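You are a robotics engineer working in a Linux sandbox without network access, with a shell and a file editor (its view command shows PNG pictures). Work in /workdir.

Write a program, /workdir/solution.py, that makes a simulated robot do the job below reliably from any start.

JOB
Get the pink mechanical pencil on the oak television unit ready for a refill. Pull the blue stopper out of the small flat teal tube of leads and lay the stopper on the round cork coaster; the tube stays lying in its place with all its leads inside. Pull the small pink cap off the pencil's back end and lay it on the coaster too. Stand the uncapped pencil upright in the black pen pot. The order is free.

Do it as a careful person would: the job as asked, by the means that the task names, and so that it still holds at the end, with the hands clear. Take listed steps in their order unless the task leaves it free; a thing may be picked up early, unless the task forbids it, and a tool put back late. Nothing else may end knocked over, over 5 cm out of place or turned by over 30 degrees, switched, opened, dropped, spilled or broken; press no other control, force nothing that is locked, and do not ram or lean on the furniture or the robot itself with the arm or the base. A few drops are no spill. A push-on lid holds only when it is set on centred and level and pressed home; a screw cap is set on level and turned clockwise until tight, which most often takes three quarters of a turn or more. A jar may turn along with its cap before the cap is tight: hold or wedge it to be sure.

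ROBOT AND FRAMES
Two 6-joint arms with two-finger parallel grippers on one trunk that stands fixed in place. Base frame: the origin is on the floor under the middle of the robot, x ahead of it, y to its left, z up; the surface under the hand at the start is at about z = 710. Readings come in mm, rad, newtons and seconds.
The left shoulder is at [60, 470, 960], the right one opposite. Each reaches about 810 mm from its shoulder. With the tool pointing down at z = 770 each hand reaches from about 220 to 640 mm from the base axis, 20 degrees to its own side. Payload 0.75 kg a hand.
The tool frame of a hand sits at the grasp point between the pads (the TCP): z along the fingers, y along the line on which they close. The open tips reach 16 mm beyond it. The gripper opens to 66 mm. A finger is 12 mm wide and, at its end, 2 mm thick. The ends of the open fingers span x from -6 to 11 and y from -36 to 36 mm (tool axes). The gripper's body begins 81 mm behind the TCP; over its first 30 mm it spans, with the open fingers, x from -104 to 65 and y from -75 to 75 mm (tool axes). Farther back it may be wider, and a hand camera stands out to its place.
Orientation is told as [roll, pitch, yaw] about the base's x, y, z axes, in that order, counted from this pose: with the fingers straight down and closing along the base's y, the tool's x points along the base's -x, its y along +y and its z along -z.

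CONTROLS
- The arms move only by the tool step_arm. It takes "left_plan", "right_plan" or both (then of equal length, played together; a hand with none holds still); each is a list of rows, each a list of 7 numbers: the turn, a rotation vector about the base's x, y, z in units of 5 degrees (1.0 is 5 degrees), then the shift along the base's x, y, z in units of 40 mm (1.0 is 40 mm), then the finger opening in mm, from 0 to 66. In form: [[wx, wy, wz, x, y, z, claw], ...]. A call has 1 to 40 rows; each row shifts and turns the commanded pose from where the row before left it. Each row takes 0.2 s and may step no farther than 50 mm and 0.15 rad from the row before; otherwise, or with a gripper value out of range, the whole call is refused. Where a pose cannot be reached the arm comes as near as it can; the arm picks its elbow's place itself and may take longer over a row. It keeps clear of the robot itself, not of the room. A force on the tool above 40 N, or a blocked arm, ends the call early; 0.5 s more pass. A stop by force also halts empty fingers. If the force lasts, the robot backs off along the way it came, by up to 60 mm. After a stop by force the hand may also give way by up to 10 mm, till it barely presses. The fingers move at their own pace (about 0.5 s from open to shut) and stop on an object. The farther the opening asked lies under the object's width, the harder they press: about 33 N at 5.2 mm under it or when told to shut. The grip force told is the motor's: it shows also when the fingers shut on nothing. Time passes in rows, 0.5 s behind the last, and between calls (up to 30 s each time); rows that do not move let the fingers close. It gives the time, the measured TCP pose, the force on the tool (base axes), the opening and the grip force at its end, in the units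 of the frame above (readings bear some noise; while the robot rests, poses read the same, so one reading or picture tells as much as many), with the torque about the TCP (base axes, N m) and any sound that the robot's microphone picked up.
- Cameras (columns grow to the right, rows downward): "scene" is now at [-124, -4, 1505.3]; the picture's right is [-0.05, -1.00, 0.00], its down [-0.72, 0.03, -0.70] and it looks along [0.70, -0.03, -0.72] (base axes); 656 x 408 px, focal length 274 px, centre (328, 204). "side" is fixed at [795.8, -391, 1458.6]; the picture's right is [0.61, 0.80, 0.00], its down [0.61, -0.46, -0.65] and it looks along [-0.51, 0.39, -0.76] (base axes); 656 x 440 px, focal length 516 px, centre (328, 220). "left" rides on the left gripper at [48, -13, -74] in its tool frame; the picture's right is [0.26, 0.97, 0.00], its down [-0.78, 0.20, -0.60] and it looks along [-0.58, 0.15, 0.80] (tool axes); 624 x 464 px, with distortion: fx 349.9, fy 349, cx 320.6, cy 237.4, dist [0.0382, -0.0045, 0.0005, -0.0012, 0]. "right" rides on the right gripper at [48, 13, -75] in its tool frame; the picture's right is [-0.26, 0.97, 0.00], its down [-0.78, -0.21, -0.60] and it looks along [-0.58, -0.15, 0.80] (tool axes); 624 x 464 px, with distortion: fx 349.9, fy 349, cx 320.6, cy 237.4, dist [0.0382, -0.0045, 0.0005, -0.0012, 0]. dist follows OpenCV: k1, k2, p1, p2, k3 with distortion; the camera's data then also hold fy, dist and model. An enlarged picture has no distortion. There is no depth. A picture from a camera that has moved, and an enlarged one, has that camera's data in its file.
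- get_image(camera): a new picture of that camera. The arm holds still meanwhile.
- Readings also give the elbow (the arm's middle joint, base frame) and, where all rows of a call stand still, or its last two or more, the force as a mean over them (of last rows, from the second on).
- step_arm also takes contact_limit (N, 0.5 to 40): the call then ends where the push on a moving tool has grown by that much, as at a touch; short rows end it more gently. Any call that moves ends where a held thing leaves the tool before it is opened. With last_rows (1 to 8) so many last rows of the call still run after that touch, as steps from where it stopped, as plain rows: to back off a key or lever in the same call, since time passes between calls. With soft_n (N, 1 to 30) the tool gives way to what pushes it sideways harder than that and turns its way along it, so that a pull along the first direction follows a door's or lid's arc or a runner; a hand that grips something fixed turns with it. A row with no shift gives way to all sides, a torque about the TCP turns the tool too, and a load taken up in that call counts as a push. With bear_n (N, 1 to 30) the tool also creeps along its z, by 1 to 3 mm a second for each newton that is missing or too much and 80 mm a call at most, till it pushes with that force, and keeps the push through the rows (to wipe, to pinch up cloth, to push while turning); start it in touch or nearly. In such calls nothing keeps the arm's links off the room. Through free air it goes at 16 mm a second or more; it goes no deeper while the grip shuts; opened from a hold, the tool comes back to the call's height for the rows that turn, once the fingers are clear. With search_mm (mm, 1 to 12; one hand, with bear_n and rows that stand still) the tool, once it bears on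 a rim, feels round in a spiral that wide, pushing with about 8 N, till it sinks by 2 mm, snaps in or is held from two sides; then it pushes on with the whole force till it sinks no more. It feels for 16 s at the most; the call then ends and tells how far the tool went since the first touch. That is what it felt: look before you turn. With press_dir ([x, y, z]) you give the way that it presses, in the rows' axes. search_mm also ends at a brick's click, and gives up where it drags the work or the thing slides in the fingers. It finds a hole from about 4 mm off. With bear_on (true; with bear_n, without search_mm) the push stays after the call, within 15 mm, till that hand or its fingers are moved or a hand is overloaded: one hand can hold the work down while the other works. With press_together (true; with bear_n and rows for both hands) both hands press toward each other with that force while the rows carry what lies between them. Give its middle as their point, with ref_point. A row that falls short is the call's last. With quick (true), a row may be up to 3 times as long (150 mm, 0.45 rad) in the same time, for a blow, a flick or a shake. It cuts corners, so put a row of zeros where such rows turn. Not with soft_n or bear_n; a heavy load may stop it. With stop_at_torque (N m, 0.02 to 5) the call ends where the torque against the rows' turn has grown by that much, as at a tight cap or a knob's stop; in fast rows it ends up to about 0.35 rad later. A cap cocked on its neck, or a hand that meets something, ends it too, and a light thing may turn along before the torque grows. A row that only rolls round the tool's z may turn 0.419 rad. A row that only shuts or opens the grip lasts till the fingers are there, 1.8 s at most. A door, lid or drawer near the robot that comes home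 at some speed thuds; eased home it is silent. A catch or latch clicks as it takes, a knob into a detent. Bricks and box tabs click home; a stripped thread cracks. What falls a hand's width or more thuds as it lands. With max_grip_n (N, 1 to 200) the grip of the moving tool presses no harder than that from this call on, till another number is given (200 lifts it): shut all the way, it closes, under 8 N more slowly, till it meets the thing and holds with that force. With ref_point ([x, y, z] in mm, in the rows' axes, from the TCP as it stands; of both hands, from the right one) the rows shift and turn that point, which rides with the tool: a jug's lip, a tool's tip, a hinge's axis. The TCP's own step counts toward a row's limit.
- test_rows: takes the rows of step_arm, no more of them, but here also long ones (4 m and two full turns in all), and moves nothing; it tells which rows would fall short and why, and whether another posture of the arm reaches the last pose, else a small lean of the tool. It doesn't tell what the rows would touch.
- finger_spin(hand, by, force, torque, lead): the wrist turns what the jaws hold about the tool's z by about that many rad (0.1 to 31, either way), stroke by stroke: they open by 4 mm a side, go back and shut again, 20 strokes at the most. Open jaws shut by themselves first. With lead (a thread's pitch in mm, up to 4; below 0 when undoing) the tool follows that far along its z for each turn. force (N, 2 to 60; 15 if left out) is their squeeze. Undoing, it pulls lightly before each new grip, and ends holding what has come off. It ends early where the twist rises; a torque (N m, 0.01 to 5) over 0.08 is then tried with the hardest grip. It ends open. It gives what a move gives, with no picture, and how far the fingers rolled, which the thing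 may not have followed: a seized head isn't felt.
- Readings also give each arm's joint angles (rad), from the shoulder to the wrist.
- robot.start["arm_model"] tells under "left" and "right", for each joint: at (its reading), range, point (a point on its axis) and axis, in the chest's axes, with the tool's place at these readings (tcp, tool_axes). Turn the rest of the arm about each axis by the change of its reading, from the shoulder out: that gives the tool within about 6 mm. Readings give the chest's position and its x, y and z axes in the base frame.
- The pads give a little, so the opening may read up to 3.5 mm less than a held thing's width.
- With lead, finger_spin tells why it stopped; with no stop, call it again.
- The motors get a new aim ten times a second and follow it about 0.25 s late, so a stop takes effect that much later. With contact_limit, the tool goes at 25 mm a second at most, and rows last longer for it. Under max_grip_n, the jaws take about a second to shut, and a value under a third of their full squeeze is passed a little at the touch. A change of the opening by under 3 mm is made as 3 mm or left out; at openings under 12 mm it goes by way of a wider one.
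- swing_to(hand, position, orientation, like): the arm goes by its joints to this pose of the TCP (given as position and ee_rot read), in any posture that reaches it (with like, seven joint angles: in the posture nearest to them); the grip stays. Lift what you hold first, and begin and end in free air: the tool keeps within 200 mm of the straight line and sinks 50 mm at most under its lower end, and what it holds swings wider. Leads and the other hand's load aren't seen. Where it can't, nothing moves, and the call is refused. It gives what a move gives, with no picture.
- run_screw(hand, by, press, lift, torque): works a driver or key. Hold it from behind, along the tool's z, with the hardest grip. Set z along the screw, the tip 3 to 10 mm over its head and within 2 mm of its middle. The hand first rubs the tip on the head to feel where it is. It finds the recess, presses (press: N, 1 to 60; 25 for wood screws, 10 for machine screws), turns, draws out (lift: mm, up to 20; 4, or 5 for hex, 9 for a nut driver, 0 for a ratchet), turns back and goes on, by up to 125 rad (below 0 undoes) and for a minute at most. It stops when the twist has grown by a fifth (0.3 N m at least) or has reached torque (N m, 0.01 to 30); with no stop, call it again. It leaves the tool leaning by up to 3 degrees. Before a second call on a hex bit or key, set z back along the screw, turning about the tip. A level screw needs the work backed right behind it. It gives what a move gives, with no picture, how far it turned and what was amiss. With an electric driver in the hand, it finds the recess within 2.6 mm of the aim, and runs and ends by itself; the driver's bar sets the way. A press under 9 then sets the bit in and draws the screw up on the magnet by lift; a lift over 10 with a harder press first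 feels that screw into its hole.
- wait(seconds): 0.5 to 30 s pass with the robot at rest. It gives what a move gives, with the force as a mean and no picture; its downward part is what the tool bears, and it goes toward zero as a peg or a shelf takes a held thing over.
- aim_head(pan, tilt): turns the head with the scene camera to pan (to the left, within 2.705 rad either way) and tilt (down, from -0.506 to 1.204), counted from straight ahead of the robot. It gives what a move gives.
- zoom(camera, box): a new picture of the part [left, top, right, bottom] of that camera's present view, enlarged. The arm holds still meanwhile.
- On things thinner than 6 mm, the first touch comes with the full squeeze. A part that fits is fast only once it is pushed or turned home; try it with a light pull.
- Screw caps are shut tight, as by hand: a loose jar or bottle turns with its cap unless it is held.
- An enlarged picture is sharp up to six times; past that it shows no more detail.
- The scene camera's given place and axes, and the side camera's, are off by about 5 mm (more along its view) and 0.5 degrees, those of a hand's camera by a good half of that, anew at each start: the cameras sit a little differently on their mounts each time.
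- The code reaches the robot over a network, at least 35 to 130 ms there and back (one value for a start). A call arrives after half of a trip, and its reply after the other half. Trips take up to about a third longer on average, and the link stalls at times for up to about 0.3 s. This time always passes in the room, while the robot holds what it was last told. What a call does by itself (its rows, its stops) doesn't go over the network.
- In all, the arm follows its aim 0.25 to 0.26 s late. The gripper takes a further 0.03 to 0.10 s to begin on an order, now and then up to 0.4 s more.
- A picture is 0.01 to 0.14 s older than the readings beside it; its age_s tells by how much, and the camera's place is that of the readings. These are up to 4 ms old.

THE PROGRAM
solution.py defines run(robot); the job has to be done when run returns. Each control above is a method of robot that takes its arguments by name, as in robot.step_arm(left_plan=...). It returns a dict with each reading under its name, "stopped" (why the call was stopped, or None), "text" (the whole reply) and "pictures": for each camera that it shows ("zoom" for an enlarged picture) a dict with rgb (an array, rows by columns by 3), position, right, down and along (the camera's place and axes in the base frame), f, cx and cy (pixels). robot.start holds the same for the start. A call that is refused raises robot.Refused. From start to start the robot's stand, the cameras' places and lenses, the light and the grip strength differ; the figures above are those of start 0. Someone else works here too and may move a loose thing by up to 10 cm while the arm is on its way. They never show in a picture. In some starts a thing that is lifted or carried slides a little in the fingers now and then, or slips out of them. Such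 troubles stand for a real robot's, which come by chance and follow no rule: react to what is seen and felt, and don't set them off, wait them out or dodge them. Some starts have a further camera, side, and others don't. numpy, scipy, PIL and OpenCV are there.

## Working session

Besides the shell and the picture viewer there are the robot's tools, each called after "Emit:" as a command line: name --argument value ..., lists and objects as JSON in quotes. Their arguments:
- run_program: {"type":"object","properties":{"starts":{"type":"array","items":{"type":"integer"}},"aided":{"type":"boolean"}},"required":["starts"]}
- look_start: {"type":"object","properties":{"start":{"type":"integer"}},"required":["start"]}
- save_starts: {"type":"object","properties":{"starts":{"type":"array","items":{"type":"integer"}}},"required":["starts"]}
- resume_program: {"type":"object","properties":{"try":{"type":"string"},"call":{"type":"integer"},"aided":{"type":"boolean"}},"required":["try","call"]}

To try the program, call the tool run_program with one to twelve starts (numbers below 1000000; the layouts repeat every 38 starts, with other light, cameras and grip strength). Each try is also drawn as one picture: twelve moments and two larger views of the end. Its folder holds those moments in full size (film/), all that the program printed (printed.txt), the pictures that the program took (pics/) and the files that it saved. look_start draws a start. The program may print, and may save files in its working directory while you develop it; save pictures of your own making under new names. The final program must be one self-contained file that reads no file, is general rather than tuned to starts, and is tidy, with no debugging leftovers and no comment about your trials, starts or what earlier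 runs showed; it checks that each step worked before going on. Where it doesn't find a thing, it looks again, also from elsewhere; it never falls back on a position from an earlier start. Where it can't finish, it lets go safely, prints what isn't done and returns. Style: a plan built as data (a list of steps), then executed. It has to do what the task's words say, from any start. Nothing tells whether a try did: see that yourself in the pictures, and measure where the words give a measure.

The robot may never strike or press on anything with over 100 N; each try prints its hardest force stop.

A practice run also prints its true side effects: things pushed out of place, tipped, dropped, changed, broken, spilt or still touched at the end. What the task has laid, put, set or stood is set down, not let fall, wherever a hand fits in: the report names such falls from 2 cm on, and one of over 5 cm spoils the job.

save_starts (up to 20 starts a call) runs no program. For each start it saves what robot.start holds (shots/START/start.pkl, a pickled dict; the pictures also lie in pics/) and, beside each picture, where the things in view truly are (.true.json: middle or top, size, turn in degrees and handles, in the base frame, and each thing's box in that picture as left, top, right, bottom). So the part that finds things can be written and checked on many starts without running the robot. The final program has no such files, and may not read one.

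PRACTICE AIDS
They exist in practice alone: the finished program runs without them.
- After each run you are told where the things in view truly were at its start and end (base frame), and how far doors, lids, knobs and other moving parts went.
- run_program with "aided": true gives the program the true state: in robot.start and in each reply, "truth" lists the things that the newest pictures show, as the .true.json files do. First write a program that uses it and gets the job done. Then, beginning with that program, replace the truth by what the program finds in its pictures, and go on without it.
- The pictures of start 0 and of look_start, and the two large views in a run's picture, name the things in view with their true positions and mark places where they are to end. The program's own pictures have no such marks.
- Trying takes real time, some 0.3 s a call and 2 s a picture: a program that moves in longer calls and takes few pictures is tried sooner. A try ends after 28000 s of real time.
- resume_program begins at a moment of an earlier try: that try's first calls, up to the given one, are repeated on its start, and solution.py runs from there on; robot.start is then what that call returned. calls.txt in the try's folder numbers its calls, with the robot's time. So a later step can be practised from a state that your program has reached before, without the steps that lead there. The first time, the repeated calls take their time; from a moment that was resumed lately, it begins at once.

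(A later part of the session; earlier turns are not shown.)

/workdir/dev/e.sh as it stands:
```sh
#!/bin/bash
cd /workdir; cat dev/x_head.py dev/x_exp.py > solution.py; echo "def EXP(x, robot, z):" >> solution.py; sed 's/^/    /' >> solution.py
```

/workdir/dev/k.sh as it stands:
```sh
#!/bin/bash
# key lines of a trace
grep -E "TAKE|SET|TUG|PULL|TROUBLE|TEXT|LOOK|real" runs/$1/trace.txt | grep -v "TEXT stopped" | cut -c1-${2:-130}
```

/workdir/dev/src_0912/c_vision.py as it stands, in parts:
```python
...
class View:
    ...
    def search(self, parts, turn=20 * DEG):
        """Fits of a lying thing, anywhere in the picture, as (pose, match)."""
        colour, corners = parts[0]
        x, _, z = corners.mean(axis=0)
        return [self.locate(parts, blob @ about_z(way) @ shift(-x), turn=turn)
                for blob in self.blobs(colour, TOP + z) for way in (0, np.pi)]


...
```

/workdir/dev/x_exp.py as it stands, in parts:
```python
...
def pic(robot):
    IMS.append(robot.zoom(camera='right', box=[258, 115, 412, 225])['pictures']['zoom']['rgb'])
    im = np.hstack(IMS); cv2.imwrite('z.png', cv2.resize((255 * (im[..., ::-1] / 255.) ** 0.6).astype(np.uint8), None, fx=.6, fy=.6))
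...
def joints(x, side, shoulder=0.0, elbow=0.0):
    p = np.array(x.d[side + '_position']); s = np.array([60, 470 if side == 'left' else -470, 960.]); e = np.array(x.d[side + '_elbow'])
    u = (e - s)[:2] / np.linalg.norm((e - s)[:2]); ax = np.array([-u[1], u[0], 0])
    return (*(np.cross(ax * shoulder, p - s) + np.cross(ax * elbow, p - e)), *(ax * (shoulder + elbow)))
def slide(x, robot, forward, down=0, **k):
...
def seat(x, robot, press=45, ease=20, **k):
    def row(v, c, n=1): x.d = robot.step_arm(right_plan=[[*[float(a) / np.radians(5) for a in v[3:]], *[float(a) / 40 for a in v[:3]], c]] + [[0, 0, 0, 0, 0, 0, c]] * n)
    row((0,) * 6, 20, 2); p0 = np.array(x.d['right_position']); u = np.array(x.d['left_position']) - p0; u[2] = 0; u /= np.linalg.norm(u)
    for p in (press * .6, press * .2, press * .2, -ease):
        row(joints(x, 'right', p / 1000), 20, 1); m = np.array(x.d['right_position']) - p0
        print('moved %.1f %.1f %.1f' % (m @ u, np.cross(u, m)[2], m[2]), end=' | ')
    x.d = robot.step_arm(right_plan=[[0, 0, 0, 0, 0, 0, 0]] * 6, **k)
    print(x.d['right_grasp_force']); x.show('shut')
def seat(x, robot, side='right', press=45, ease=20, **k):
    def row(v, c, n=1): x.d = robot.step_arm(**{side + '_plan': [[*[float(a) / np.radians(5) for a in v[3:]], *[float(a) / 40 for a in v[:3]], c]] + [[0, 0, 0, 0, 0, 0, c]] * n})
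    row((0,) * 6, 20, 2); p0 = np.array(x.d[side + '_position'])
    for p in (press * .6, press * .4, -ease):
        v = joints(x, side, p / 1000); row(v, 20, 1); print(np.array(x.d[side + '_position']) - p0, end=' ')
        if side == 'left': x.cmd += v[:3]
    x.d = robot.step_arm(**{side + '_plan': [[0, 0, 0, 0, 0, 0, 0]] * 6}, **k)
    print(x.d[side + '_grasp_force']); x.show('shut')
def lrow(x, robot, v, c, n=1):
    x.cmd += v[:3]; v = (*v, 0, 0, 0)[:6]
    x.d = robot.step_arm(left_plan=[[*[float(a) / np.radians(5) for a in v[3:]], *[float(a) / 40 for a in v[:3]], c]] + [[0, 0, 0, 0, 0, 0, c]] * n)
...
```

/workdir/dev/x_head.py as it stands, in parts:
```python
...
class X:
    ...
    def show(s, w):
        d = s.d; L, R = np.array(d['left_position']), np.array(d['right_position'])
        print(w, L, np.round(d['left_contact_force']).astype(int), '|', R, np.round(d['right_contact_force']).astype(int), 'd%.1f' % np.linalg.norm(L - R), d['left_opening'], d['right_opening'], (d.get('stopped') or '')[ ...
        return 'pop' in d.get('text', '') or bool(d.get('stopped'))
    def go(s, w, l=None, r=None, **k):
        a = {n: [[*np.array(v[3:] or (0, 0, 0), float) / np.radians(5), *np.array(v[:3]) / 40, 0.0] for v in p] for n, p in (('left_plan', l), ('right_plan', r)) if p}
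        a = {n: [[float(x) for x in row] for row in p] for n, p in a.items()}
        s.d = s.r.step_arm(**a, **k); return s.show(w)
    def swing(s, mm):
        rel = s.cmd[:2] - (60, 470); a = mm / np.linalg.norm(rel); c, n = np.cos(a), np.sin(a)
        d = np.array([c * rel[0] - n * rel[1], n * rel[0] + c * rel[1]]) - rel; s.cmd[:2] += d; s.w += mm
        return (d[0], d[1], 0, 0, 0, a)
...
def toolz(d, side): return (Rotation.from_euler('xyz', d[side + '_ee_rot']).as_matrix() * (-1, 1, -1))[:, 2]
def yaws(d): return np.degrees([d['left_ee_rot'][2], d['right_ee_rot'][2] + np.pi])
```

```bash
cd /workdir; cat >> dev/x_exp.py <<'E'
def left_in(x, robot, mm, c=16):
    p0 = np.array(x.d['left_position']); lrow(x, robot, (0, 0, 0), c, 3)
    for i in range(20):
        got = np.linalg.norm(np.array(x.d['left_position']) - p0)
        if got > mm - 1: break
        lrow(x, robot, x.swing(-min(8, (mm - got) * .7)), c, 1)
    x.w = 0; x.show('in')
def rowof(v, c): return [*[float(a) / np.radians(5) for a in v[3:]], *[float(a) / 40 for a in v[:3]], c]
E
dev/e.sh <<'E'
left_in(x, robot, 24, 15)
x.d = robot.step_arm(left_plan=[rowof(x.swing(100), 0)], quick=True); x.show('run'); print(x.d['text'][-150:])
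E
```

```text
(no output)
```

Emit:
resume_program --try "084_start66" --call 100

```text
start 66: the program ran to its end; ended at 168 s after 11 calls; force stops 1, the hardest at 40 N; side effects: lead tube was pushed out of place; lead tube is still touched; lead tube/cap is still touched; picture: runs/087_start66/film.png
truly, at the start (base frame, mm): lead tube middle [465.0, 120.0, 713.0], turned -90.0 degrees; pink pencil button middle [519.0, -129.0, 715.0], slid to -0.0 (shut 0.0, open 3.0); mechanical pencil middle [520.0, -61.0, 716.0], turned 0.0 degrees; pen pot middle [640.0, -150.0, 759.0], turned -90.0 degrees; lead tube cap middle [430.0, 120.0, 713.0], turned -90.0 degrees; fine pencil lead middle [466.0, 118.0, 712.0], turned -90.0 degrees; coaster middle [610.0, 50.0, 713.0], turned -90.0 degrees
truly, at the end (base frame, mm): lead tube middle [459.0, 101.0, 716.0], turned -50.0 degrees; pink pencil button middle [519.0, -129.0, 715.0], slid to -0.0 (shut 0.0, open 3.0); mechanical pencil middle [520.0, -61.0, 716.0], turned 0.0 degrees; pen pot middle [640.0, -150.0, 759.0], turned -90.0 degrees; lead tube cap middle [433.0, 79.0, 717.0], turned -50.0 degrees; fine pencil lead middle [460.0, 103.0, 715.0], turned -51.0 degrees; fine pencil lead middle [462.0, 100.0, 715.0], turned -50.0 degrees; fine pencil lead middle [460.0, 101.0, 715.0], turned -51.0 degrees; fine pencil lead middle [460.0, 99.0, 715.0], turned -50.0 degrees; fine pencil lead middle [458.0, 100.0, 715.0], turned -51.0 degrees; fine pencil lead middle [458.0, 99.0, 715.0], turned -51.0 degrees; coaster middle [610.0, 50.0, 713.0], turned -90.0 degrees; book middle [442.0, 84.0, 487.0], turned -90.0 degrees; book middle [442.0, 120.0, 487.0], turned -90.0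 degrees; book middle [442.0, 48.0, 487.0], turned -90.0 degrees; book middle [442.0, 12.0, 487.0], turned -90.0 degrees
truly, parts that move: pink pencil button slides from 0 (shut) to 3 (open) mm: -0 at the start, -0 to -0 on the way, -0 at the end
start [478.1 130.6 728.7] [-2  2  3] | [417.   71.3 723.4] [ -5 -10   4] d85.3 11.2 11.0  
[45.2 40.5]
in [458.9 109.8 728.5] [-12  10   4] | [417.9  70.8 723.4] [-3 -7  4] d56.8 15.6 11.0  
run [467.9 110.6 731. ] [ 19 -11   0] | [427.2  69.6 726.9] [ 3  4 -2] d57.9 11.0 11.0 stopped in row 1 (left hand): the force on the tool passed its limit a 
n row 1 (left hand): the force on the tool passed its limit at 40 N (the readings are from after the stop); the commanded pose is now the measured one
```

```bash
cd /workdir; dev/e.sh <<'E'
left_in(x, robot, 26, 16)
x.d = robot.step_arm(left_plan=[rowof(x.swing(48), 0), rowof(x.swing(48), 0)]); x.show('run'); print(x.d['text'][-150:])
E
```

```text
(no output)
```

Emit:
resume_program --try "084_start66" --call 100

```text
start 66: the program ran to its end; ended at 164 s after 7 calls; force stops 1, the hardest at 40 N; side effects: lead tube is still touched; lead tube/cap is still touched; picture: runs/088_start66/film.png
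truly, at the start (base frame, mm): lead tube middle [465.0, 120.0, 713.0], turned -90.0 degrees; pink pencil button middle [519.0, -129.0, 715.0], slid to -0.0 (shut 0.0, open 3.0); mechanical pencil middle [520.0, -61.0, 716.0], turned 0.0 degrees; pen pot middle [640.0, -150.0, 759.0], turned -90.0 degrees; lead tube cap middle [430.0, 120.0, 713.0], turned -90.0 degrees; fine pencil lead middle [466.0, 118.0, 712.0], turned -90.0 degrees; coaster middle [610.0, 50.0, 713.0], turned -90.0 degrees
truly, at the end (base frame, mm): lead tube middle [456.0, 104.0, 716.0], turned -49.0 degrees; pink pencil button middle [519.0, -129.0, 715.0], slid to -0.0 (shut 0.0, open 3.0); mechanical pencil middle [520.0, -61.0, 716.0], turned 0.0 degrees; pen pot middle [640.0, -150.0, 759.0], turned -90.0 degrees; lead tube cap middle [430.0, 81.0, 717.0], turned -50.0 degrees; fine pencil lead middle [457.0, 106.0, 715.0], turned -52.0 degrees; fine pencil lead middle [459.0, 103.0, 715.0], turned -50.0 degrees; fine pencil lead middle [457.0, 104.0, 715.0], turned -52.0 degrees; fine pencil lead middle [457.0, 102.0, 715.0], turned -51.0 degrees; fine pencil lead middle [455.0, 103.0, 715.0], turned -52.0 degrees; fine pencil lead middle [455.0, 101.0, 715.0], turned -52.0 degrees; coaster middle [610.0, 50.0, 713.0], turned -90.0 degrees; book middle [442.0, 84.0, 487.0], turned -90.0 degrees; book middle [442.0, 120.0, 487.0], turned -90.0 degrees; book middle [442.0, 48.0, 487.0], turned -90.0 degrees; book middle [442.0, 12.0, 487.0], turned -90.0 degrees
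truly, parts that move: pink pencil button slides from 0 (shut) to 3 (open) mm: -0 at the start, -0 to -0 on the way, -0 at the end
start [478.1 130.6 728.7] [-2  2  3] | [417.   71.3 723.4] [ -5 -10   4] d85.3 11.2 11.0  
[45.2 40.5]
in [460.9 112.1 728.5] [19 -8  5] | [417.3  71.3 723.3] [-2 -6  3] d59.9 16.9 11.0  
run [467.6 115.1 731.5] [-16  10   2] | [424.6  71.7 727.4] [1 0 0] d61.2 11.0 11.0 stopped in row 2 (left hand): the force on the tool passed its limit a 
n row 2 (left hand): the force on the tool passed its limit at 40 N (the readings are from after the stop); the commanded pose is now the measured one
```

```bash
cd /workdir; ls -d runs/*/ | wc -l; ls runs/*/trace.txt | wc -l; python3 - <<'E'
import glob,re
out={}
for f in sorted(glob.glob('runs/*/trace.txt')):
    L=open(f).read().split('\n')
    s=int(f.split('start')[1].split('/')[0])
    for i,l in enumerate(L):
        m=re.search(r'PULL (lead|pencil)',l)
        if m:
            e=[x for x in L[i:] if 'heard: pop' in x or 'TROUBLE' in x]
            if not e: continue
            e=e[0]; n=(int(e.split()[0][1:])-int(l.split()[0][1:]))
            out.setdefault(s,{}).setdefault(m.group(1),[]).append(f[5:8]+('p' if 'pop' in e else 'x')+str(n))
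for s,v in sorted(out.items()): print(s,' '.join(v.get('lead',[])[-2:]),'|',' '.join(v.get('pencil',[])[-2:]))
E
```

```text
145
55
0 010p7 | 
2 010x9 010x10 | 
6  | 010p5
40 011p8 013p9 | 011p7 013p7
41 011p10 | 011p7
42 039p16 079p12 | 029p5 079p6
43 011p9 013p9 | 013p7
44 013x1 013p9 | 011p5 013p5
45 011p11 | 011p6
48 013p10 | 013p4
49 013p9 | 013p7
50 029p12 082p11 | 029p4
51 029p9 | 029p6
52 029x13 039x13 | 
53 029p10 | 029p6
54 029p10 | 029p5
55 070x20 080x12 | 
56 029p10 | 029p8
57 070x18 079p12 | 029p7 079p7
58 079p12 080p12 | 079p6
59 029p8 | 029p6
60 070p23 079p12 | 029p9 079p8
64 084x12 084x12 | 
66 084x12 084x12 | 
```

```bash
cd /workdir; cat >> dev/x_exp.py <<'E'
def wind(x, robot, first=24, step=4, top=110):
    x.go('w%d' % first, l=[x.swing(first / 3) for i in range(3)]); log = []
    while x.w < top:
        x.d = robot.step_arm(left_plan=[rowof(x.swing(step), 0)])
        d = np.linalg.norm(np.array(x.d['right_position']) - x.d['left_position'])
        log.append('%d:%.1f' % (x.w, d))
        if x.d['stopped'] or 'pop' in x.d['text']: break
    print(' '.join(log)); x.show('end')
E
dev/e.sh <<'E'
pic(robot)
slide(x, robot, -4.5)
pic(robot)
wind(x, robot)
E
```

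```text
(no output)
```

Emit:
resume_program --try "084_start66" --call 100

```text
start 66: the program ran to its end; ended at 189 s after 33 calls; force stops 0; side effects: lead tube is still touched; picture: runs/089_start66/film.png
truly, at the start (base frame, mm): lead tube middle [465.0, 120.0, 713.0], turned -90.0 degrees; pink pencil button middle [519.0, -129.0, 715.0], slid to -0.0 (shut 0.0, open 3.0); mechanical pencil middle [520.0, -61.0, 716.0], turned 0.0 degrees; pen pot middle [640.0, -150.0, 759.0], turned -90.0 degrees; lead tube cap middle [430.0, 120.0, 713.0], turned -90.0 degrees; fine pencil lead middle [466.0, 118.0, 712.0], turned -90.0 degrees; coaster middle [610.0, 50.0, 713.0], turned -90.0 degrees
truly, at the end (base frame, mm): lead tube middle [469.0, 127.0, 713.0], turned -44.0 degrees; pink pencil button middle [519.0, -129.0, 715.0], slid to -0.0 (shut 0.0, open 3.0); mechanical pencil middle [520.0, -61.0, 716.0], turned 0.0 degrees; pen pot middle [640.0, -150.0, 759.0], turned -90.0 degrees; fine pencil lead middle [469.0, 122.0, 712.0], turned -44.0 degrees; fine pencil lead middle [466.0, 123.0, 712.0], turned -44.0 degrees; fine pencil lead middle [467.0, 122.0, 712.0], turned -44.0 degrees; fine pencil lead middle [467.0, 121.0, 712.0], turned -44.0 degrees; fine pencil lead middle [466.0, 122.0, 712.0], turned -44.0 degrees; fine pencil lead middle [467.0, 121.0, 712.0], turned -44.0 degrees; lead tube cap middle [446.0, 102.0, 713.0], turned -44.0 degrees; coaster middle [610.0, 50.0, 713.0], turned -90.0 degrees; book middle [442.0, 84.0, 487.0], turned -90.0 degrees; book middle [442.0, 48.0, 487.0], turned -90.0 degrees; book middle [442.0, 120.0, 487.0], turned -90.0 degrees; book middle [442.0, 12.0, 487.0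], turned -90.0 degrees
truly, parts that move: pink pencil button slides from 0 (shut) to 3 (open) mm: -0 at the start, -0 to -0 on the way, -0 at the end
start [478.1 130.6 728.7] [-2  2  3] | [417.   71.3 723.4] [ -5 -10   4] d85.3 11.2 11.0  
[45.2 40.5]
22 moved -4.3 -2.3 -0.5 21.8
shut [478.4 130.4 728.7] [-1 -1  3] | [415.7  66.7 723. ] [11 17 -1] d89.6 11.2 11.0  
w24 [478.4 130.7 728.8] [  2 -15   2] | [415.6  67.1 723.2] [ 7 10  0] d89.6 11.2 11.0  
28:89.6 32:89.8 36:89.8 40:90.0 44:90.6 48:122.2
end [497.6 156.9 728.8] [ 9 -4  0] | [414.2  67.8 722.9] [-2 -3  1] d122.2 11.2 0.0 stopped in row 1 (right hand): the held thing left the tool; the comma
```

View /workdir/runs/089_start66/z.png

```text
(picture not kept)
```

```bash
cd /workdir; dev/e.sh <<'E'
wind(x, robot, 39, 3)
E
```

```text
(no output)
```

Emit:
resume_program --try "084_start66" --call 100

```text
start 66: the program ran to its end; ended at 171 s after 18 calls; force stops 0; side effects: lead tube is still touched; lead tube/cap is still touched; picture: runs/090_start66/film.png
truly, at the start (base frame, mm): lead tube middle [465.0, 120.0, 713.0], turned -90.0 degrees; pink pencil button middle [519.0, -129.0, 715.0], slid to -0.0 (shut 0.0, open 3.0); mechanical pencil middle [520.0, -61.0, 716.0], turned 0.0 degrees; pen pot middle [640.0, -150.0, 759.0], turned -90.0 degrees; lead tube cap middle [430.0, 120.0, 713.0], turned -90.0 degrees; fine pencil lead middle [466.0, 118.0, 712.0], turned -90.0 degrees; coaster middle [610.0, 50.0, 713.0], turned -90.0 degrees
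truly, at the end (base frame, mm): lead tube middle [454.0, 108.0, 716.0], turned -46.0 degrees; pink pencil button middle [519.0, -129.0, 715.0], slid to -0.0 (shut 0.0, open 3.0); mechanical pencil middle [520.0, -61.0, 716.0], turned 0.0 degrees; pen pot middle [640.0, -150.0, 759.0], turned -90.0 degrees; lead tube cap middle [429.0, 85.0, 719.0], turned -46.0 degrees; fine pencil lead middle [453.0, 111.0, 715.0], turned -46.0 degrees; fine pencil lead middle [456.0, 108.0, 715.0], turned -46.0 degrees; fine pencil lead middle [454.0, 110.0, 715.0], turned -47.0 degrees; fine pencil lead middle [454.0, 108.0, 715.0], turned -46.0 degrees; fine pencil lead middle [451.0, 109.0, 715.0], turned -46.0 degrees; fine pencil lead middle [452.0, 107.0, 716.0], turned -47.0 degrees; coaster middle [610.0, 50.0, 713.0], turned -90.0 degrees; book middle [442.0, 120.0, 487.0], turned -90.0 degrees; book middle [442.0, 84.0, 487.0], turned -90.0 degrees; book middle [442.0, 48.0, 487.0], turned -90.0 degrees; book middle [442.0, 12.0, 487.0], turned -90.0 degrees
truly, parts that move: pink pencil button slides from 0 (shut) to 3 (open) mm: -0 at the start, -0 to -0 on the way, -0 at the end
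start [478.1 130.6 728.7] [-2  2  3] | [417.   71.3 723.4] [ -5 -10   4] d85.3 11.2 11.0  
[45.2 40.5]
w39 [481.3 132.9 730.4] [ -1 -18   3] | [420.8  72.2 726.1] [2 0 2] d85.8 11.2 11.0  
42:85.8 45:85.8 48:86.0 51:86.2 54:86.0 57:86.1 60:86.1 63:86.0 66:86.1 69:86.0 72:86.5 75:86.4 78:86.4 81:86.4 84:86.5 87:86.6 90:87.0
end [483.  138.  729.1] [-1  1  0] | [423.4  74.6 728.9] [ 4  7 -1] d87.0 11.2 11.0 stopped in row 1 (left hand): the arm was blocked; the commanded pose
```

```bash
cd /workdir; cat >> dev/x_exp.py <<'E'
def slide(x, robot, forward, down=0, **k):
    def row(v, c, n=1): x.d = robot.step_arm(right_plan=[[0, 0, 0, *[float(a) / 40 for a in v], c]] * n)
    p0 = np.array(x.d['right_position']); row((0, 0, 0), 20, 3); u = np.array(x.d['left_position']) - p0; u[2] = 0; u /= np.linalg.norm(u)
    goal = p0 + forward * u - (0, 0, down); n = np.array([-u[1], u[0], 0])
    for i in range(40):
        e = goal - x.d['right_position']
        if abs(e @ u) < .4 and abs(e @ n) < .8 and abs(e[2]) < .8: break
        row((e @ u) * u * .5 / max(1, abs(e @ u) / 4) + (e @ n) * n * .3 + (0, 0, e[2] * .3), 20, 2)
    x.d = robot.step_arm(right_plan=[[0, 0, 0, 0, 0, 0, 0]] * 6, **k)
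    m = np.array(x.d['right_position']) - p0
    print(i, 'moved %.1f %.1f %.1f' % (m @ u, m @ n, m[2]), x.d['right_grasp_force']); x.show('shut')
E
dev/e.sh <<'E'
slide(x, robot, -2.2)
pic(robot)
wind(x, robot, 30, 4)
E
```

```text
(no output)
```

Emit:
resume_program --try "084_start66" --call 100

```text
start 66: the program ran to its end; ended at 185 s after 28 calls; force stops 0; side effects: lead tube is still touched; picture: runs/091_start66/film.png
truly, at the start (base frame, mm): lead tube middle [465.0, 120.0, 713.0], turned -90.0 degrees; pink pencil button middle [519.0, -129.0, 715.0], slid to -0.0 (shut 0.0, open 3.0); mechanical pencil middle [520.0, -61.0, 716.0], turned 0.0 degrees; pen pot middle [640.0, -150.0, 759.0], turned -90.0 degrees; lead tube cap middle [430.0, 120.0, 713.0], turned -90.0 degrees; fine pencil lead middle [466.0, 118.0, 712.0], turned -90.0 degrees; coaster middle [610.0, 50.0, 713.0], turned -90.0 degrees
truly, at the end (base frame, mm): lead tube middle [471.0, 128.0, 714.0], turned -44.0 degrees; pink pencil button middle [519.0, -129.0, 715.0], slid to -0.0 (shut 0.0, open 3.0); mechanical pencil middle [520.0, -61.0, 716.0], turned 0.0 degrees; pen pot middle [640.0, -150.0, 759.0], turned -90.0 degrees; fine pencil lead middle [472.0, 124.0, 713.0], turned -44.0 degrees; fine pencil lead middle [469.0, 126.0, 713.0], turned -44.0 degrees; lead tube cap middle [447.0, 104.0, 714.0], turned -44.0 degrees; fine pencil lead middle [469.0, 124.0, 713.0], turned -44.0 degrees; fine pencil lead middle [470.0, 123.0, 713.0], turned -44.0 degrees; fine pencil lead middle [467.0, 123.0, 713.0], turned -44.0 degrees; fine pencil lead middle [468.0, 123.0, 713.0], turned -44.0 degrees; coaster middle [610.0, 50.0,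 713.0], turned -90.0 degrees; book middle [442.0, 84.0, 487.0], turned -90.0 degrees; book middle [442.0, 48.0, 487.0], turned -90.0 degrees; book middle [442.0, 120.0, 487.0], turned -90.0 degrees; book middle [442.0, 12.0, 487.0], turned -90.0 degrees
truly, parts that move: pink pencil button slides from 0 (shut) to 3 (open) mm: -0 at the start, -0 to -0 on the way, -0 at the end
start [478.1 130.6 728.7] [-2  2  3] | [417.   71.3 723.4] [ -5 -10   4] d85.3 11.2 11.0  
[45.2 40.5]
19 moved -2.1 0.2 -0.1 22.3
shut [478.3 130.7 728.7] [-1  1  4] | [415.3  70.  723.3] [-12 -20   8] d87.7 11.2 11.0  
w30 [480.4 132.6 729. ] [  1 -14   1] | [418.   70.5 724.8] [-1 -5  3] d88.1 11.2 11.0  
34:88.1 38:88.3 42:88.4 46:88.6 50:118.9
end [499.3 158.3 728.6] [10 -3  1] | [418.8  70.9 725.5] [ 0 -2  0] d118.9 11.2 0.0 stopped in row 1 (right hand): the held thing left the tool; the comma
```

```bash
cd /workdir; cat >> dev/x_exp.py <<'E'
def wind(x, robot, first=24, step=4, top=110):
    L0, R0 = np.array(x.d['left_position']), np.array(x.d['right_position']); u = L0 - R0; u[2] = 0; u /= np.linalg.norm(u)
    x.d = robot.step_arm(left_plan=[rowof(x.swing(first / 3), 0) for i in range(3)]); log = []
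    while x.w < top:
        x.d = robot.step_arm(left_plan=[rowof(x.swing(step), 0)])
        L, R = np.array(x.d['left_position']) - L0, np.array(x.d['right_position']) - R0
        log.append('%d:%.1f,%.1f,z%.1f F%.0f' % (x.w, L @ u, R @ u, R[2], np.array(x.d['right_contact_force']) @ u))
        if x.d['stopped'] or 'pop' in x.d['text'] or (L - R) @ u > 6: break
    print(' | '.join(log[::-1][:9][::-1])); x.show('end')
E
dev/e.sh <<'E'
slide(x, robot, 15)
wind(x, robot, 30, 6)
E
```

```text
(no output)
```

Emit:
resume_program --try "084_start66" --call 100

```text
start 66: the program ran to its end; ended at 173 s after 17 calls; force stops 0; side effects: lead tube is still touched; picture: runs/092_start66/film.png
truly, at the start (base frame, mm): lead tube middle [465.0, 120.0, 713.0], turned -90.0 degrees; pink pencil button middle [519.0, -129.0, 715.0], slid to -0.0 (shut 0.0, open 3.0); mechanical pencil middle [520.0, -61.0, 716.0], turned 0.0 degrees; pen pot middle [640.0, -150.0, 759.0], turned -90.0 degrees; lead tube cap middle [430.0, 120.0, 713.0], turned -90.0 degrees; fine pencil lead middle [466.0, 118.0, 712.0], turned -90.0 degrees; coaster middle [610.0, 50.0, 713.0], turned -90.0 degrees
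truly, at the end (base frame, mm): lead tube middle [454.0, 108.0, 717.0], turned -47.0 degrees; pink pencil button middle [519.0, -129.0, 715.0], slid to -0.0 (shut 0.0, open 3.0); mechanical pencil middle [520.0, -61.0, 716.0], turned 0.0 degrees; pen pot middle [640.0, -150.0, 759.0], turned -90.0 degrees; lead tube cap middle [429.0, 85.0, 720.0], turned -47.0 degrees; fine pencil lead middle [452.0, 107.0, 716.0], turned -48.0 degrees; fine pencil lead middle [451.0, 108.0, 716.0], turned -48.0 degrees; fine pencil lead middle [454.0, 107.0, 716.0], turned -47.0 degrees; fine pencil lead middle [454.0, 109.0, 716.0], turned -48.0 degrees; fine pencil lead middle [456.0, 108.0, 716.0], turned -47.0 degrees; fine pencil lead middle [453.0, 111.0, 716.0], turned -47.0 degrees; coaster middle [610.0, 50.0, 713.0], turned -90.0 degrees; book middle [442.0, 120.0, 487.0], turned -90.0 degrees; book middle [442.0, 84.0, 487.0], turned -90.0 degrees; book middle [442.0, 48.0, 487.0], turned -90.0 degrees; book middle [442.0, 12.0, 487.0], turned -90.0 degrees
truly, parts that move: pink pencil button slides from 0 (shut) to 3 (open) mm: -0 at the start, -0 to -0 on the way, -0 at the end
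start [478.1 130.6 728.7] [-2  2  3] | [417.   71.3 723.4] [ -5 -10   4] d85.3 11.2 11.0  
[45.2 40.5]
4 moved 14.9 -0.0 0.0 22.3
shut [478.2 130.7 728.7] [-1  1  4] | [427.7  81.6 723.4] [-13 -21   7] d70.6 11.2 11.0  
42:4.0,3.6,z2.3 F-7 | 48:5.4,4.7,z3.4 F-4 | 54:6.1,5.1,z4.3 F-1 | 60:6.4,5.3,z4.5 F-1 | 66:6.5,5.7,z4.5 F2 | 72:6.6,5.9,z4.7 F0 | 78:6.8,6.0,z4.8 F3 | 84:6.9,6.2,z4.9 F3 | 90:8.0,6.5,z5.3 F-4
end [483.3 137.  729.4] [2 0 0] | [433.7  84.7 728.7] [-2 -4  0] d72.1 11.2 11.0 stopped in row 1 (left hand): the arm was blocked; the commanded pose
```

```bash
cd /workdir; cat >> dev/x_exp.py <<'E'
def tau1(d, side='left'):
    rel = np.array(d[side + '_position']) - (60, 470 if side == 'left' else -470, 0); rel[2] = 0
    return (np.cross(rel / 1000, d[side + '_contact_force'])[2] + d[side + '_torque'][2]) / (np.linalg.norm(rel) / 1000)
def wind(x, robot, first=24, step=4, top=110, keep=12):
    L0, R0 = np.array(x.d['left_position']), np.array(x.d['right_position']); u = L0 - R0; u[2] = 0; u /= np.linalg.norm(u)
    q0 = np.array([x.d['left_joint angles'], x.d['right_joint angles']])
    x.d = robot.step_arm(left_plan=[rowof(x.swing(first / 3), 0) for i in range(3)]); log = []
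    while x.w < top:
        x.d = robot.step_arm(left_plan=[rowof(x.swing(step), 0)] + [[0] * 7] * 2)
        L, R = np.array(x.d['left_position']) - L0, np.array(x.d['right_position']) - R0
        log.append('%d:%.1f,%.1f,z%.1f T%.1f' % (x.w, L @ u, R @ u, R[2], tau1(x.d)))
        if x.d['stopped'] or 'pop' in x.d['text'] or (L - R) @ u > 6: break
        q = np.array([x.d['left_joint angles'], x.d['right_joint angles']])
    print(' | '.join(log[-keep:])); print(((q - q0) * 1000).round().astype(int).tolist()); x.show('end')
E
dev/e.sh <<'E'
slide(x, robot, 15)
wind(x, robot, 12, 8, 84)
E
```

```text
(no output)
```

Emit:
resume_program --try "084_start66" --call 100

```text
start 66: the program ran to its end; ended at 176 s after 16 calls; force stops 0; side effects: lead tube is still touched; picture: runs/093_start66/film.png
truly, at the start (base frame, mm): lead tube middle [465.0, 120.0, 713.0], turned -90.0 degrees; pink pencil button middle [519.0, -129.0, 715.0], slid to -0.0 (shut 0.0, open 3.0); mechanical pencil middle [520.0, -61.0, 716.0], turned 0.0 degrees; pen pot middle [640.0, -150.0, 759.0], turned -90.0 degrees; lead tube cap middle [430.0, 120.0, 713.0], turned -90.0 degrees; fine pencil lead middle [466.0, 118.0, 712.0], turned -90.0 degrees; coaster middle [610.0, 50.0, 713.0], turned -90.0 degrees
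truly, at the end (base frame, mm): lead tube middle [454.0, 107.0, 716.0], turned -47.0 degrees; pink pencil button middle [519.0, -129.0, 715.0], slid to -0.0 (shut 0.0, open 3.0); mechanical pencil middle [520.0, -61.0, 716.0], turned 0.0 degrees; pen pot middle [640.0, -150.0, 759.0], turned -90.0 degrees; lead tube cap middle [429.0, 84.0, 718.0], turned -47.0 degrees; fine pencil lead middle [452.0, 106.0, 716.0], turned -48.0 degrees; fine pencil lead middle [452.0, 108.0, 716.0], turned -48.0 degrees; fine pencil lead middle [454.0, 106.0, 715.0], turned -47.0 degrees; fine pencil lead middle [454.0, 108.0, 715.0], turned -48.0 degrees; fine pencil lead middle [456.0, 107.0, 715.0], turned -47.0 degrees; fine pencil lead middle [454.0, 110.0, 715.0], turned -47.0 degrees; coaster middle [610.0, 50.0, 713.0], turned -90.0 degrees; book middle [442.0, 84.0, 487.0], turned -90.0 degrees; book middle [442.0, 120.0, 487.0], turned -90.0 degrees; book middle [442.0, 48.0, 487.0], turned -90.0 degrees; book middle [442.0, 12.0, 487.0], turned -90.0 degrees
truly, parts that move: pink pencil button slides from 0 (shut) to 3 (open) mm: -0 at the start, -0 to -0 on the way, -0 at the end
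start [478.1 130.6 728.7] [-2  2  3] | [417.   71.3 723.4] [ -5 -10   4] d85.3 11.2 11.0  
[45.2 40.5]
4 moved 14.9 -0.0 0.0 22.3
shut [478.2 130.7 728.7] [-1  1  4] | [427.7  81.6 723.4] [-13 -21   7] d70.6 11.2 11.0  
20:1.3,0.9,z0.3 T-4.5 | 28:2.2,2.0,z0.8 T-10.9 | 36:3.5,2.7,z1.6 T-14.7 | 44:4.7,4.3,z2.3 T-17.4 | 52:5.9,5.3,z3.5 T-19.8 | 60:6.2,5.7,z3.8 T-21.1 | 68:6.7,5.9,z3.7 T-26.5 | 76:6.9,6.1,z3.8 T-27.3 | 84:7.1,6.3,z4.0 T-32.2
[[-26, 4, 0, 0, 44, 3, 4], [-7, 1, 0, -12, -3, -14, -9]]
end [483.6 135.4 730. ] [-28 -19   5] | [434.1  84.1 727.4] [3 2 1] d71.3 11.2 11.0
```

```bash
cd /workdir; cat >> dev/x_exp.py <<'E'
def lift_both(x, robot, h):
    z0 = np.array([x.d['left_position'][2], x.d['right_position'][2]])
    for i in range(14):
        e = z0 + h - (x.d['left_position'][2], x.d['right_position'][2])
        if e.max() < 1: break
        l, r = (joints(x, s, -min(max(a, 0), 4) * (.004 if i < 2 else .0016)) for s, a in zip(('left', 'right'), e)); x.cmd += l[:3]
        x.d = robot.step_arm(left_plan=[rowof(l, 0)], right_plan=[rowof(r, 0)])
    x.show('up')
def wind(x, robot, first=24, step=4, top=110, keep=12):
    L0, R0 = np.array(x.d['left_position']), np.array(x.d['right_position']); u = L0 - R0; u[2] = 0; u /= np.linalg.norm(u)
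    q0 = np.array([x.d['left_joint angles'], x.d['right_joint angles']])
    x.d = robot.step_arm(left_plan=[rowof(x.swing(first / 3), 0) for i in range(3)]); log = []
    while x.w < top:
        x.d = robot.step_arm(left_plan=[rowof(x.swing(step), 0)] + [[0] * 7] * 2)
        L, R = np.array(x.d['left_position']) - L0, np.array(x.d['right_position']) - R0
        q = (np.array([x.d['left_joint angles'], x.d['right_joint angles']]) - q0) * 1000
        log.append('%d:%.1f,%.1f T%.0f l%.0f r%.0f,%.0f' % (x.w, L @ u, R @ u, -tau1(x.d), q[0, 4], q[1, 3], q[1, 5]))
        if x.d['stopped'] or 'pop' in x.d['text'] or (L - R) @ u > 6: break
    print(' | '.join(log[-keep:])); x.show('end')
E
dev/e.sh <<'E'
slide(x, robot, 15)
lift_both(x, robot, 10)
wind(x, robot, 12, 8, 84)
E
```

```text
(no output)
```

Emit:
resume_program --try "084_start66" --call 100

```text
start 66: the program ran to its end; ended at 182 s after 24 calls; force stops 0; side effects: lead tube was pushed out of place; lead tube is still touched; lead tube/cap is still touched; picture: runs/094_start66/film.png
truly, at the start (base frame, mm): lead tube middle [465.0, 120.0, 713.0], turned -90.0 degrees; pink pencil button middle [519.0, -129.0, 715.0], slid to -0.0 (shut 0.0, open 3.0); mechanical pencil middle [520.0, -61.0, 716.0], turned 0.0 degrees; pen pot middle [640.0, -150.0, 759.0], turned -90.0 degrees; lead tube cap middle [430.0, 120.0, 713.0], turned -90.0 degrees; fine pencil lead middle [466.0, 118.0, 712.0], turned -90.0 degrees; coaster middle [610.0, 50.0, 713.0], turned -90.0 degrees
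truly, at the end (base frame, mm): lead tube middle [466.0, 110.0, 737.0], turned -48.0 degrees; pink pencil button middle [519.0, -129.0, 715.0], slid to -0.0 (shut 0.0, open 3.0); mechanical pencil middle [520.0, -61.0, 716.0], turned 0.0 degrees; pen pot middle [640.0, -150.0, 759.0], turned -90.0 degrees; lead tube cap middle [441.0, 87.0, 740.0], turned -48.0 degrees; fine pencil lead middle [464.0, 109.0, 736.0], turned -49.0 degrees; fine pencil lead middle [464.0, 110.0, 736.0], turned -48.0 degrees; fine pencil lead middle [466.0, 109.0, 736.0], turned -48.0 degrees; fine pencil lead middle [466.0, 111.0, 736.0], turned -49.0 degrees; fine pencil lead middle [469.0, 110.0, 736.0], turned -48.0 degrees; fine pencil lead middle [466.0, 113.0, 736.0], turned -48.0 degrees; coaster middle [610.0, 50.0, 713.0], turned -90.0 degrees; book middle [442.0, 84.0, 487.0], turned -90.0 degrees; book middle [442.0, 120.0, 487.0], turned -90.0 degrees; book middle [442.0, 48.0, 487.0], turned -90.0 degrees; book middle [442.0, 12.0, 487.0], turned -90.0 degrees
truly, parts that move: pink pencil button slides from 0 (shut) to 3 (open) mm: -0 at the start, -0 to -0 on the way, -0 at the end
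start [478.1 130.6 728.7] [-2  2  3] | [417.   71.3 723.4] [ -5 -10   4] d85.3 11.2 11.0  
[45.2 40.5]
4 moved 14.9 -0.0 0.0 22.3
shut [478.2 130.7 728.7] [-1  1  4] | [427.7  81.6 723.4] [-13 -21   7] d70.6 11.2 11.0  
up [485.8 132.7 739.5] [ 3  2 -7] | [435.3  83.7 733.1] [  0   1 -10] d70.7 11.2 11.0  
20:2.6,2.4 T3 l14 r0,-4 | 28:3.8,3.4 T6 l21 r-2,-5 | 36:4.8,4.3 T7 l25 r-4,-7 | 44:6.0,5.5 T11 l28 r-4,-11 | 52:8.1,7.3 T12 l35 r-5,-14 | 60:9.7,8.6 T16 l40 r-5,-16 | 68:10.3,9.0 T21 l46 r-5,-16 | 76:10.7,9.1 T19 l46 r-7,-16 | 84:10.9,9.4 T25 l46 r-7,-16
end [495.8 138.1 748.8] [ -1 -30  -4] | [445.3  86.9 748.5] [ 15  18 -11] d71.9 11.2 11.2
```

```bash
cd /workdir; dev/e.sh <<'E'
u = np.array(x.d['left_position']) - x.d['right_position']; u[2] = 0; u /= np.linalg.norm(u); n = np.array([-u[1], u[0], 0])
wind(x, robot, 48, 10, 68)
def w(name, v):
    x.d = robot.step_arm(right_plan=[rowof(v, 0)] + [[0] * 7] * 2)
    L, R = np.array(x.d['left_position']), np.array(x.d['right_position']); D = R - L
    print(name, '%.1f %.1f %.1f' % (D @ u, D @ n, D[2]), 'T%.0f' % -tau1(x.d), x.d['right_opening'], (x.d['stopped'] or '')[-60:], 'POP' if 'pop' in x.d['text'] else '', end=' | ')
    return x.d['stopped'] or 'pop' in x.d['text']
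for name, v in [('dn', joints(x, 'right', .012))] * 4 + [('up', joints(x, 'right', -.024))] * 2 + [('l', (*(6 * n), 0, 0, 0))] * 2 + [('r', (*(-6 * n), 0, 0, 0))] * 4 + [('l', (*(6 * n), 0, 0, 0))] * 2:
    if w(name, v): break
E
```

```text
(no output)
```

Emit:
resume_program --try "084_start66" --call 100

```text
start 66: the program ran to its end; ended at 168 s after 10 calls; force stops 0; side effects: lead tube was pushed out of place; lead tube is still touched; picture: runs/095_start66/film.png
truly, at the start (base frame, mm): lead tube middle [465.0, 120.0, 713.0], turned -90.0 degrees; pink pencil button middle [519.0, -129.0, 715.0], slid to -0.0 (shut 0.0, open 3.0); mechanical pencil middle [520.0, -61.0, 716.0], turned 0.0 degrees; pen pot middle [640.0, -150.0, 759.0], turned -90.0 degrees; lead tube cap middle [430.0, 120.0, 713.0], turned -90.0 degrees; fine pencil lead middle [466.0, 118.0, 712.0], turned -90.0 degrees; coaster middle [610.0, 50.0, 713.0], turned -90.0 degrees
truly, at the end (base frame, mm): lead tube middle [486.0, 150.0, 713.0], turned -42.0 degrees; pink pencil button middle [519.0, -129.0, 715.0], slid to -0.0 (shut 0.0, open 3.0); mechanical pencil middle [520.0, -61.0, 716.0], turned 0.0 degrees; pen pot middle [640.0, -150.0, 759.0], turned -90.0 degrees; fine pencil lead middle [484.0, 151.0, 712.0], turned -42.0 degrees; fine pencil lead middle [487.0, 148.0, 712.0], turned -42.0 degrees; fine pencil lead middle [485.0, 149.0, 712.0], turned -43.0 degrees; fine pencil lead middle [485.0, 147.0, 712.0], turned -42.0 degrees; fine pencil lead middle [483.0, 148.0, 712.0], turned -42.0 degrees; fine pencil lead middle [483.0, 146.0, 712.0], turned -43.0 degrees; lead tube cap middle [463.0, 125.0, 713.0], turned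 -42.0 degrees; coaster middle [610.0, 50.0, 713.0], turned -90.0 degrees; book middle [442.0, 84.0, 487.0], turned -90.0 degrees; book middle [442.0, 48.0, 487.0], turned -90.0 degrees; book middle [442.0, 120.0, 487.0], turned -90.0 degrees; book middle [442.0, 12.0, 487.0], turned -90.0 degrees
truly, parts that move: pink pencil button slides from 0 (shut) to 3 (open) mm: -0 at the start, -0 to -0 on the way, -0 at the end
start [478.1 130.6 728.7] [-2  2  3] | [417.   71.3 723.4] [ -5 -10   4] d85.3 11.2 11.0  
[45.2 40.5]
58:5.7,5.2 T22 l37 r-10,-8 | 68:6.0,5.2 T27 l39 r-10,-8
end [482.9 134.2 731. ] [-17 -21   3] | [422.7  72.9 727.9] [ 7  5 -1] d86.0 11.2 11.0  
dn -86.0 -2.6 -3.1 T26 11.0   | dn -86.1 -2.8 -3.1 T27 11.0   | dn -88.9 -3.0 -7.5 T27 11.0   | dn -88.8 -3.2 -7.5 T26 11.0   | up -89.0 -3.2 -7.4 T26 11.0   | up -89.3 -3.0 -7.5 T26 11.2   | l -141.8 -15.8 -5.6 T-2 0.0 ng left the tool; the commanded pose is now the measured one  |
```

```bash
cd /workdir; bash dev/k.sh 082_start50 | head -30; ls runs/082_start50/pics | tr '\n' ' ' | cut -c1-1500
```

```text
#8 LOOK left (380, 110, 0)
#14 LOOK right (380, 110, 0)
#24 LOOK left (380, 110, 0)
#28 LOOK left (470, 300, -20)
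#31 LOOK left (470, 130, -35)
#36 LOOK right (380, 110, 0)
#42 TAKE left lead tube (437.0,141.4,710.0,-179.7°) x12 f0 l12 [-65. 112. 106. -21. 110. -62.]
#49 TROUBLE the lead tube is not where it was
#56 TAKE left lead tube (419.5,116.9,710.0,-179.9°) x12 f0 l12 [-71. 112. 105. -22. 110. -67.]
#84 SET left lead tube (429.5,116.9,710.0,-129.9°) [ -67.  106.  118.  -34.   88. -141.]
#95 TAKE left lead tube (431.0,116.5,710.0,-130.1°) x-24 f0 l28 [ -49.  114.  110.  -63.  104. -108.]
#98 TROUBLE the pen pot has been moved
#105 TAKE left lead tube (431.1,116.6,710.0,-130.2°) x-24 f0 l28 [ -49.  114.  110.  -63.  104. -108.]
#121 TAKE right lead tube (429.6,116.2,710.0,-129.8°) x39 f180 l34 [ 105.  123.   95.  -24.   38. -280.]
#139 PULL lead tube 0.06 0.99
#150 TEXT heard: pop
#164 SET right stopper (400.0,60.0,710.0,-150.0°) [ 111.  120.  101.  -68.   52. -205.]
#176 real 467 s, cpu 25
000_left.json 000_left.png 000_right.json 000_right.png 000_scene.json 000_scene.png 000_side.json 000_side.png 006_zoom.json 006_zoom.png 007_zoom.json 007_zoom.png 008_zoom.json 008_zoom.png 009_zoom.json 009_zoom.png 014_left.json 014_left.png 022_right.json 022_right.png 026_zoom.json 026_zoom.png 027_zoom.json 027_zoom.png 028_zoom.json 028_zoom.png 029_zoom.json 029_zoom.png 034_left.json 034_left.png 038_left.json 038_left.png 041_left.json 041_left.png 049_right.json 049_right.png 056_zoom.json 056_zoom.png 061_left.json 061_left.png 066_zoom.json 066_zoom.png 067_zoom.json 067_zoom.png 068_zoom.json 068_zoom.png 069_zoom.json 069_zoom.png 073_zoom.json 073_zoom.png 078_left.json 078_left.png 081_left.json 081_left.png 087_left.json 087_left.png 103_zoom.json 103_zoom.png 113_zoom.json 113_zoom.png 114_zoom.json 114_zoom.png 115_zoom.json 115_zoom.png 116_zoom.json 116_zoom.png 120_zoom.json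 120_zoom.png 124_zoom.json 124_zoom.png 126_zoom.json 126_zoom.png 127_zoom.json 127_zoom.png 128_zoom.json 128_zoom.png 131_zoom.json 131_zoom.png 136_left.json 136_left.png 139_left.json 139_left.png 145_left.json 145_left.png 151_zoom.json 151_zoom.png 156_right.json 156_right.png 159_right.json 159_right.png 166_right.json 166_right.png 195_zoom.json 195_zoom.png 205_zoom.json 205_zoom.png 206_zoom.json 206_zoom.png 207_zoom.json 207_zoom.png 209_zoom.json 209_zoom.png 
```

```bash
cd /workdir; ls runs/083_start61/pics/*_left.png runs/083_start61/pics/*_right.png | sed 's/.*\///' | tr '\n' ' '; python3 - <<'E'
import cv2,glob,numpy as np
fs=sorted(glob.glob('runs/083_start61/pics/*_left.png')+glob.glob('runs/083_start61/pics/*_right.png'))[7:22]
ims=[]
for f in fs:
    im=cv2.imread(f)[40:260,240:430]; im=(255*(im/255.)**0.6).astype(np.uint8); cv2.putText(im,f.split('/')[-1][:5],(2,14),0,0.5,(255,255,255)); ims.append(im)
cv2.imwrite('dev/m.png',np.vstack([np.hstack(ims[i:i+5]) for i in (0,5,10)]))
E
```

```text
000_left.png 000_right.png 013_left.png 021_right.png 040_left.png 043_left.png 048_left.png 088_left.png 091_left.png 096_left.png 107_right.png 111_right.png 115_right.png 175_left.png 178_left.png 182_left.png 219_left.png 222_left.png 226_left.png 265_right.png 268_right.png 272_right.png 306_left.png 310_left.png 315_left.png 324_right.png 328_right.png 332_right.png 377_left.png 380_left.png 384_left.png 421_right.png 424_right.png 428_right.png 
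```

View /workdir/dev/m.png

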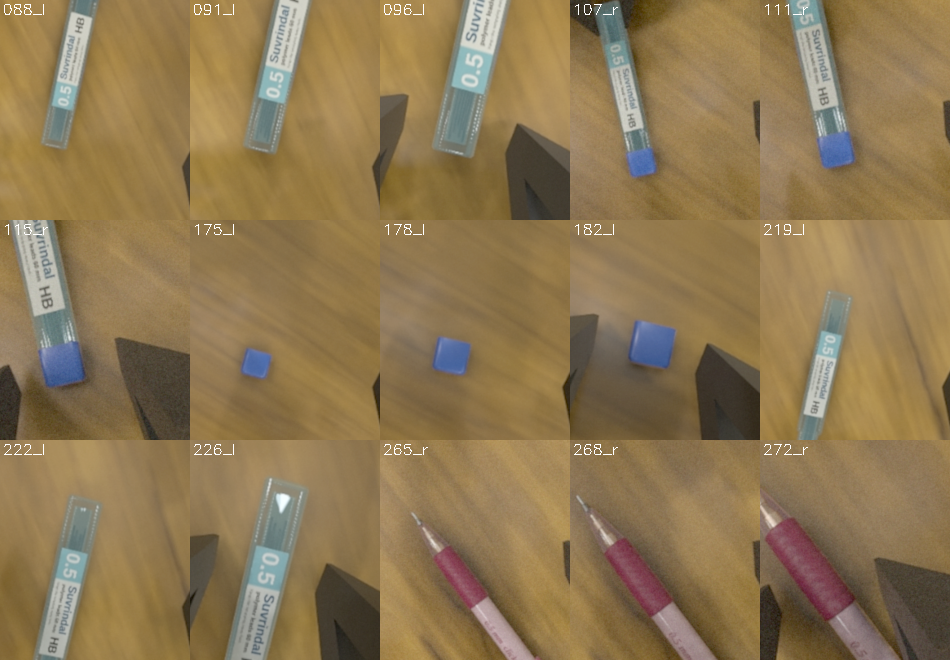

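```bash
cd /workdir; python3 - <<'E'
import cv2,numpy as np
a=cv2.imread('runs/083_start61/pics/219_left.png')[210:310,250:350]; b=cv2.imread('runs/083_start61/pics/222_left.png')[255:355,240:340]; c=cv2.imread('runs/083_start61/pics/226_left.png')[290:410,220:340]
im=np.hstack([cv2.resize(x,(330,330),interpolation=cv2.INTER_CUBIC) for x in (a,b,c)]); cv2.imwrite('dev/m.png',(255*(im/255.)**0.6).astype(np.uint8))
E
```

```text
(no output)
```

View /workdir/dev/m.png

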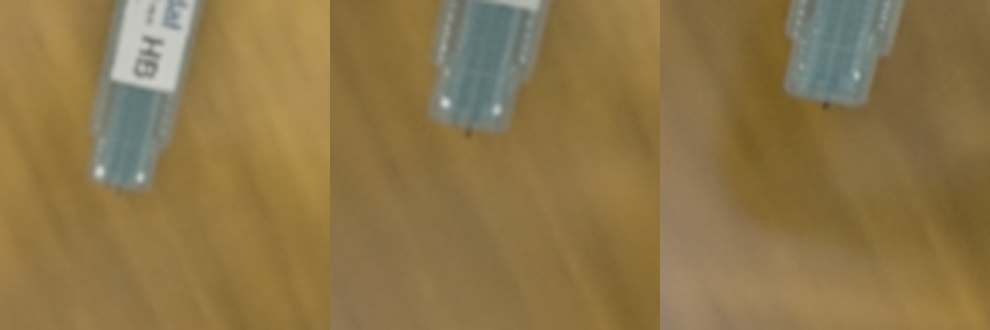

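```bash
cd /workdir; cat >> dev/x_exp.py <<'E'
def wig(x, robot, seq, side='right'):
    u = np.array(x.d['left_position']) - x.d['right_position']; u[2] = 0; u /= np.linalg.norm(u); n = np.array([-u[1], u[0], 0])
    for name, v in seq(u, n):
        x.d = robot.step_arm(**{side + '_plan': [rowof(v, 0)] + [[0] * 7] * 2})
        L, R = np.array(x.d['left_position']), np.array(x.d['right_position']); D = R - L
        print(name, '%.1f %.1f %.1f' % (D @ u, D @ n, D[2]), 'T%.0f' % -tau1(x.d), 'y%.1f' % np.diff(yaws(x.d))[0], x.d['right_opening'], (x.d['stopped'] or '')[17:70], 'POP' if 'pop' in x.d['text'] else '', end=' | ')
        if x.d['stopped'] or 'pop' in x.d['text']: return True
E
dev/e.sh <<'E'
seat(x, robot, 'right', 45, 15)
pic(robot)
wind(x, robot, 48, 12, 72)
z = toolz(x.d, 'right')
wig(x, robot, lambda u, n: [('y+', (0, 0, 0, *(.07 * z)))] * 2 + [('y-', (0, 0, 0, *(-.07 * z)))] * 4 + [('y+', (0, 0, 0, *(.07 * z)))] * 2 + [('dr', joints(x, 'right', -.012, .03))] * 10)
E
```

```text
(no output)
```

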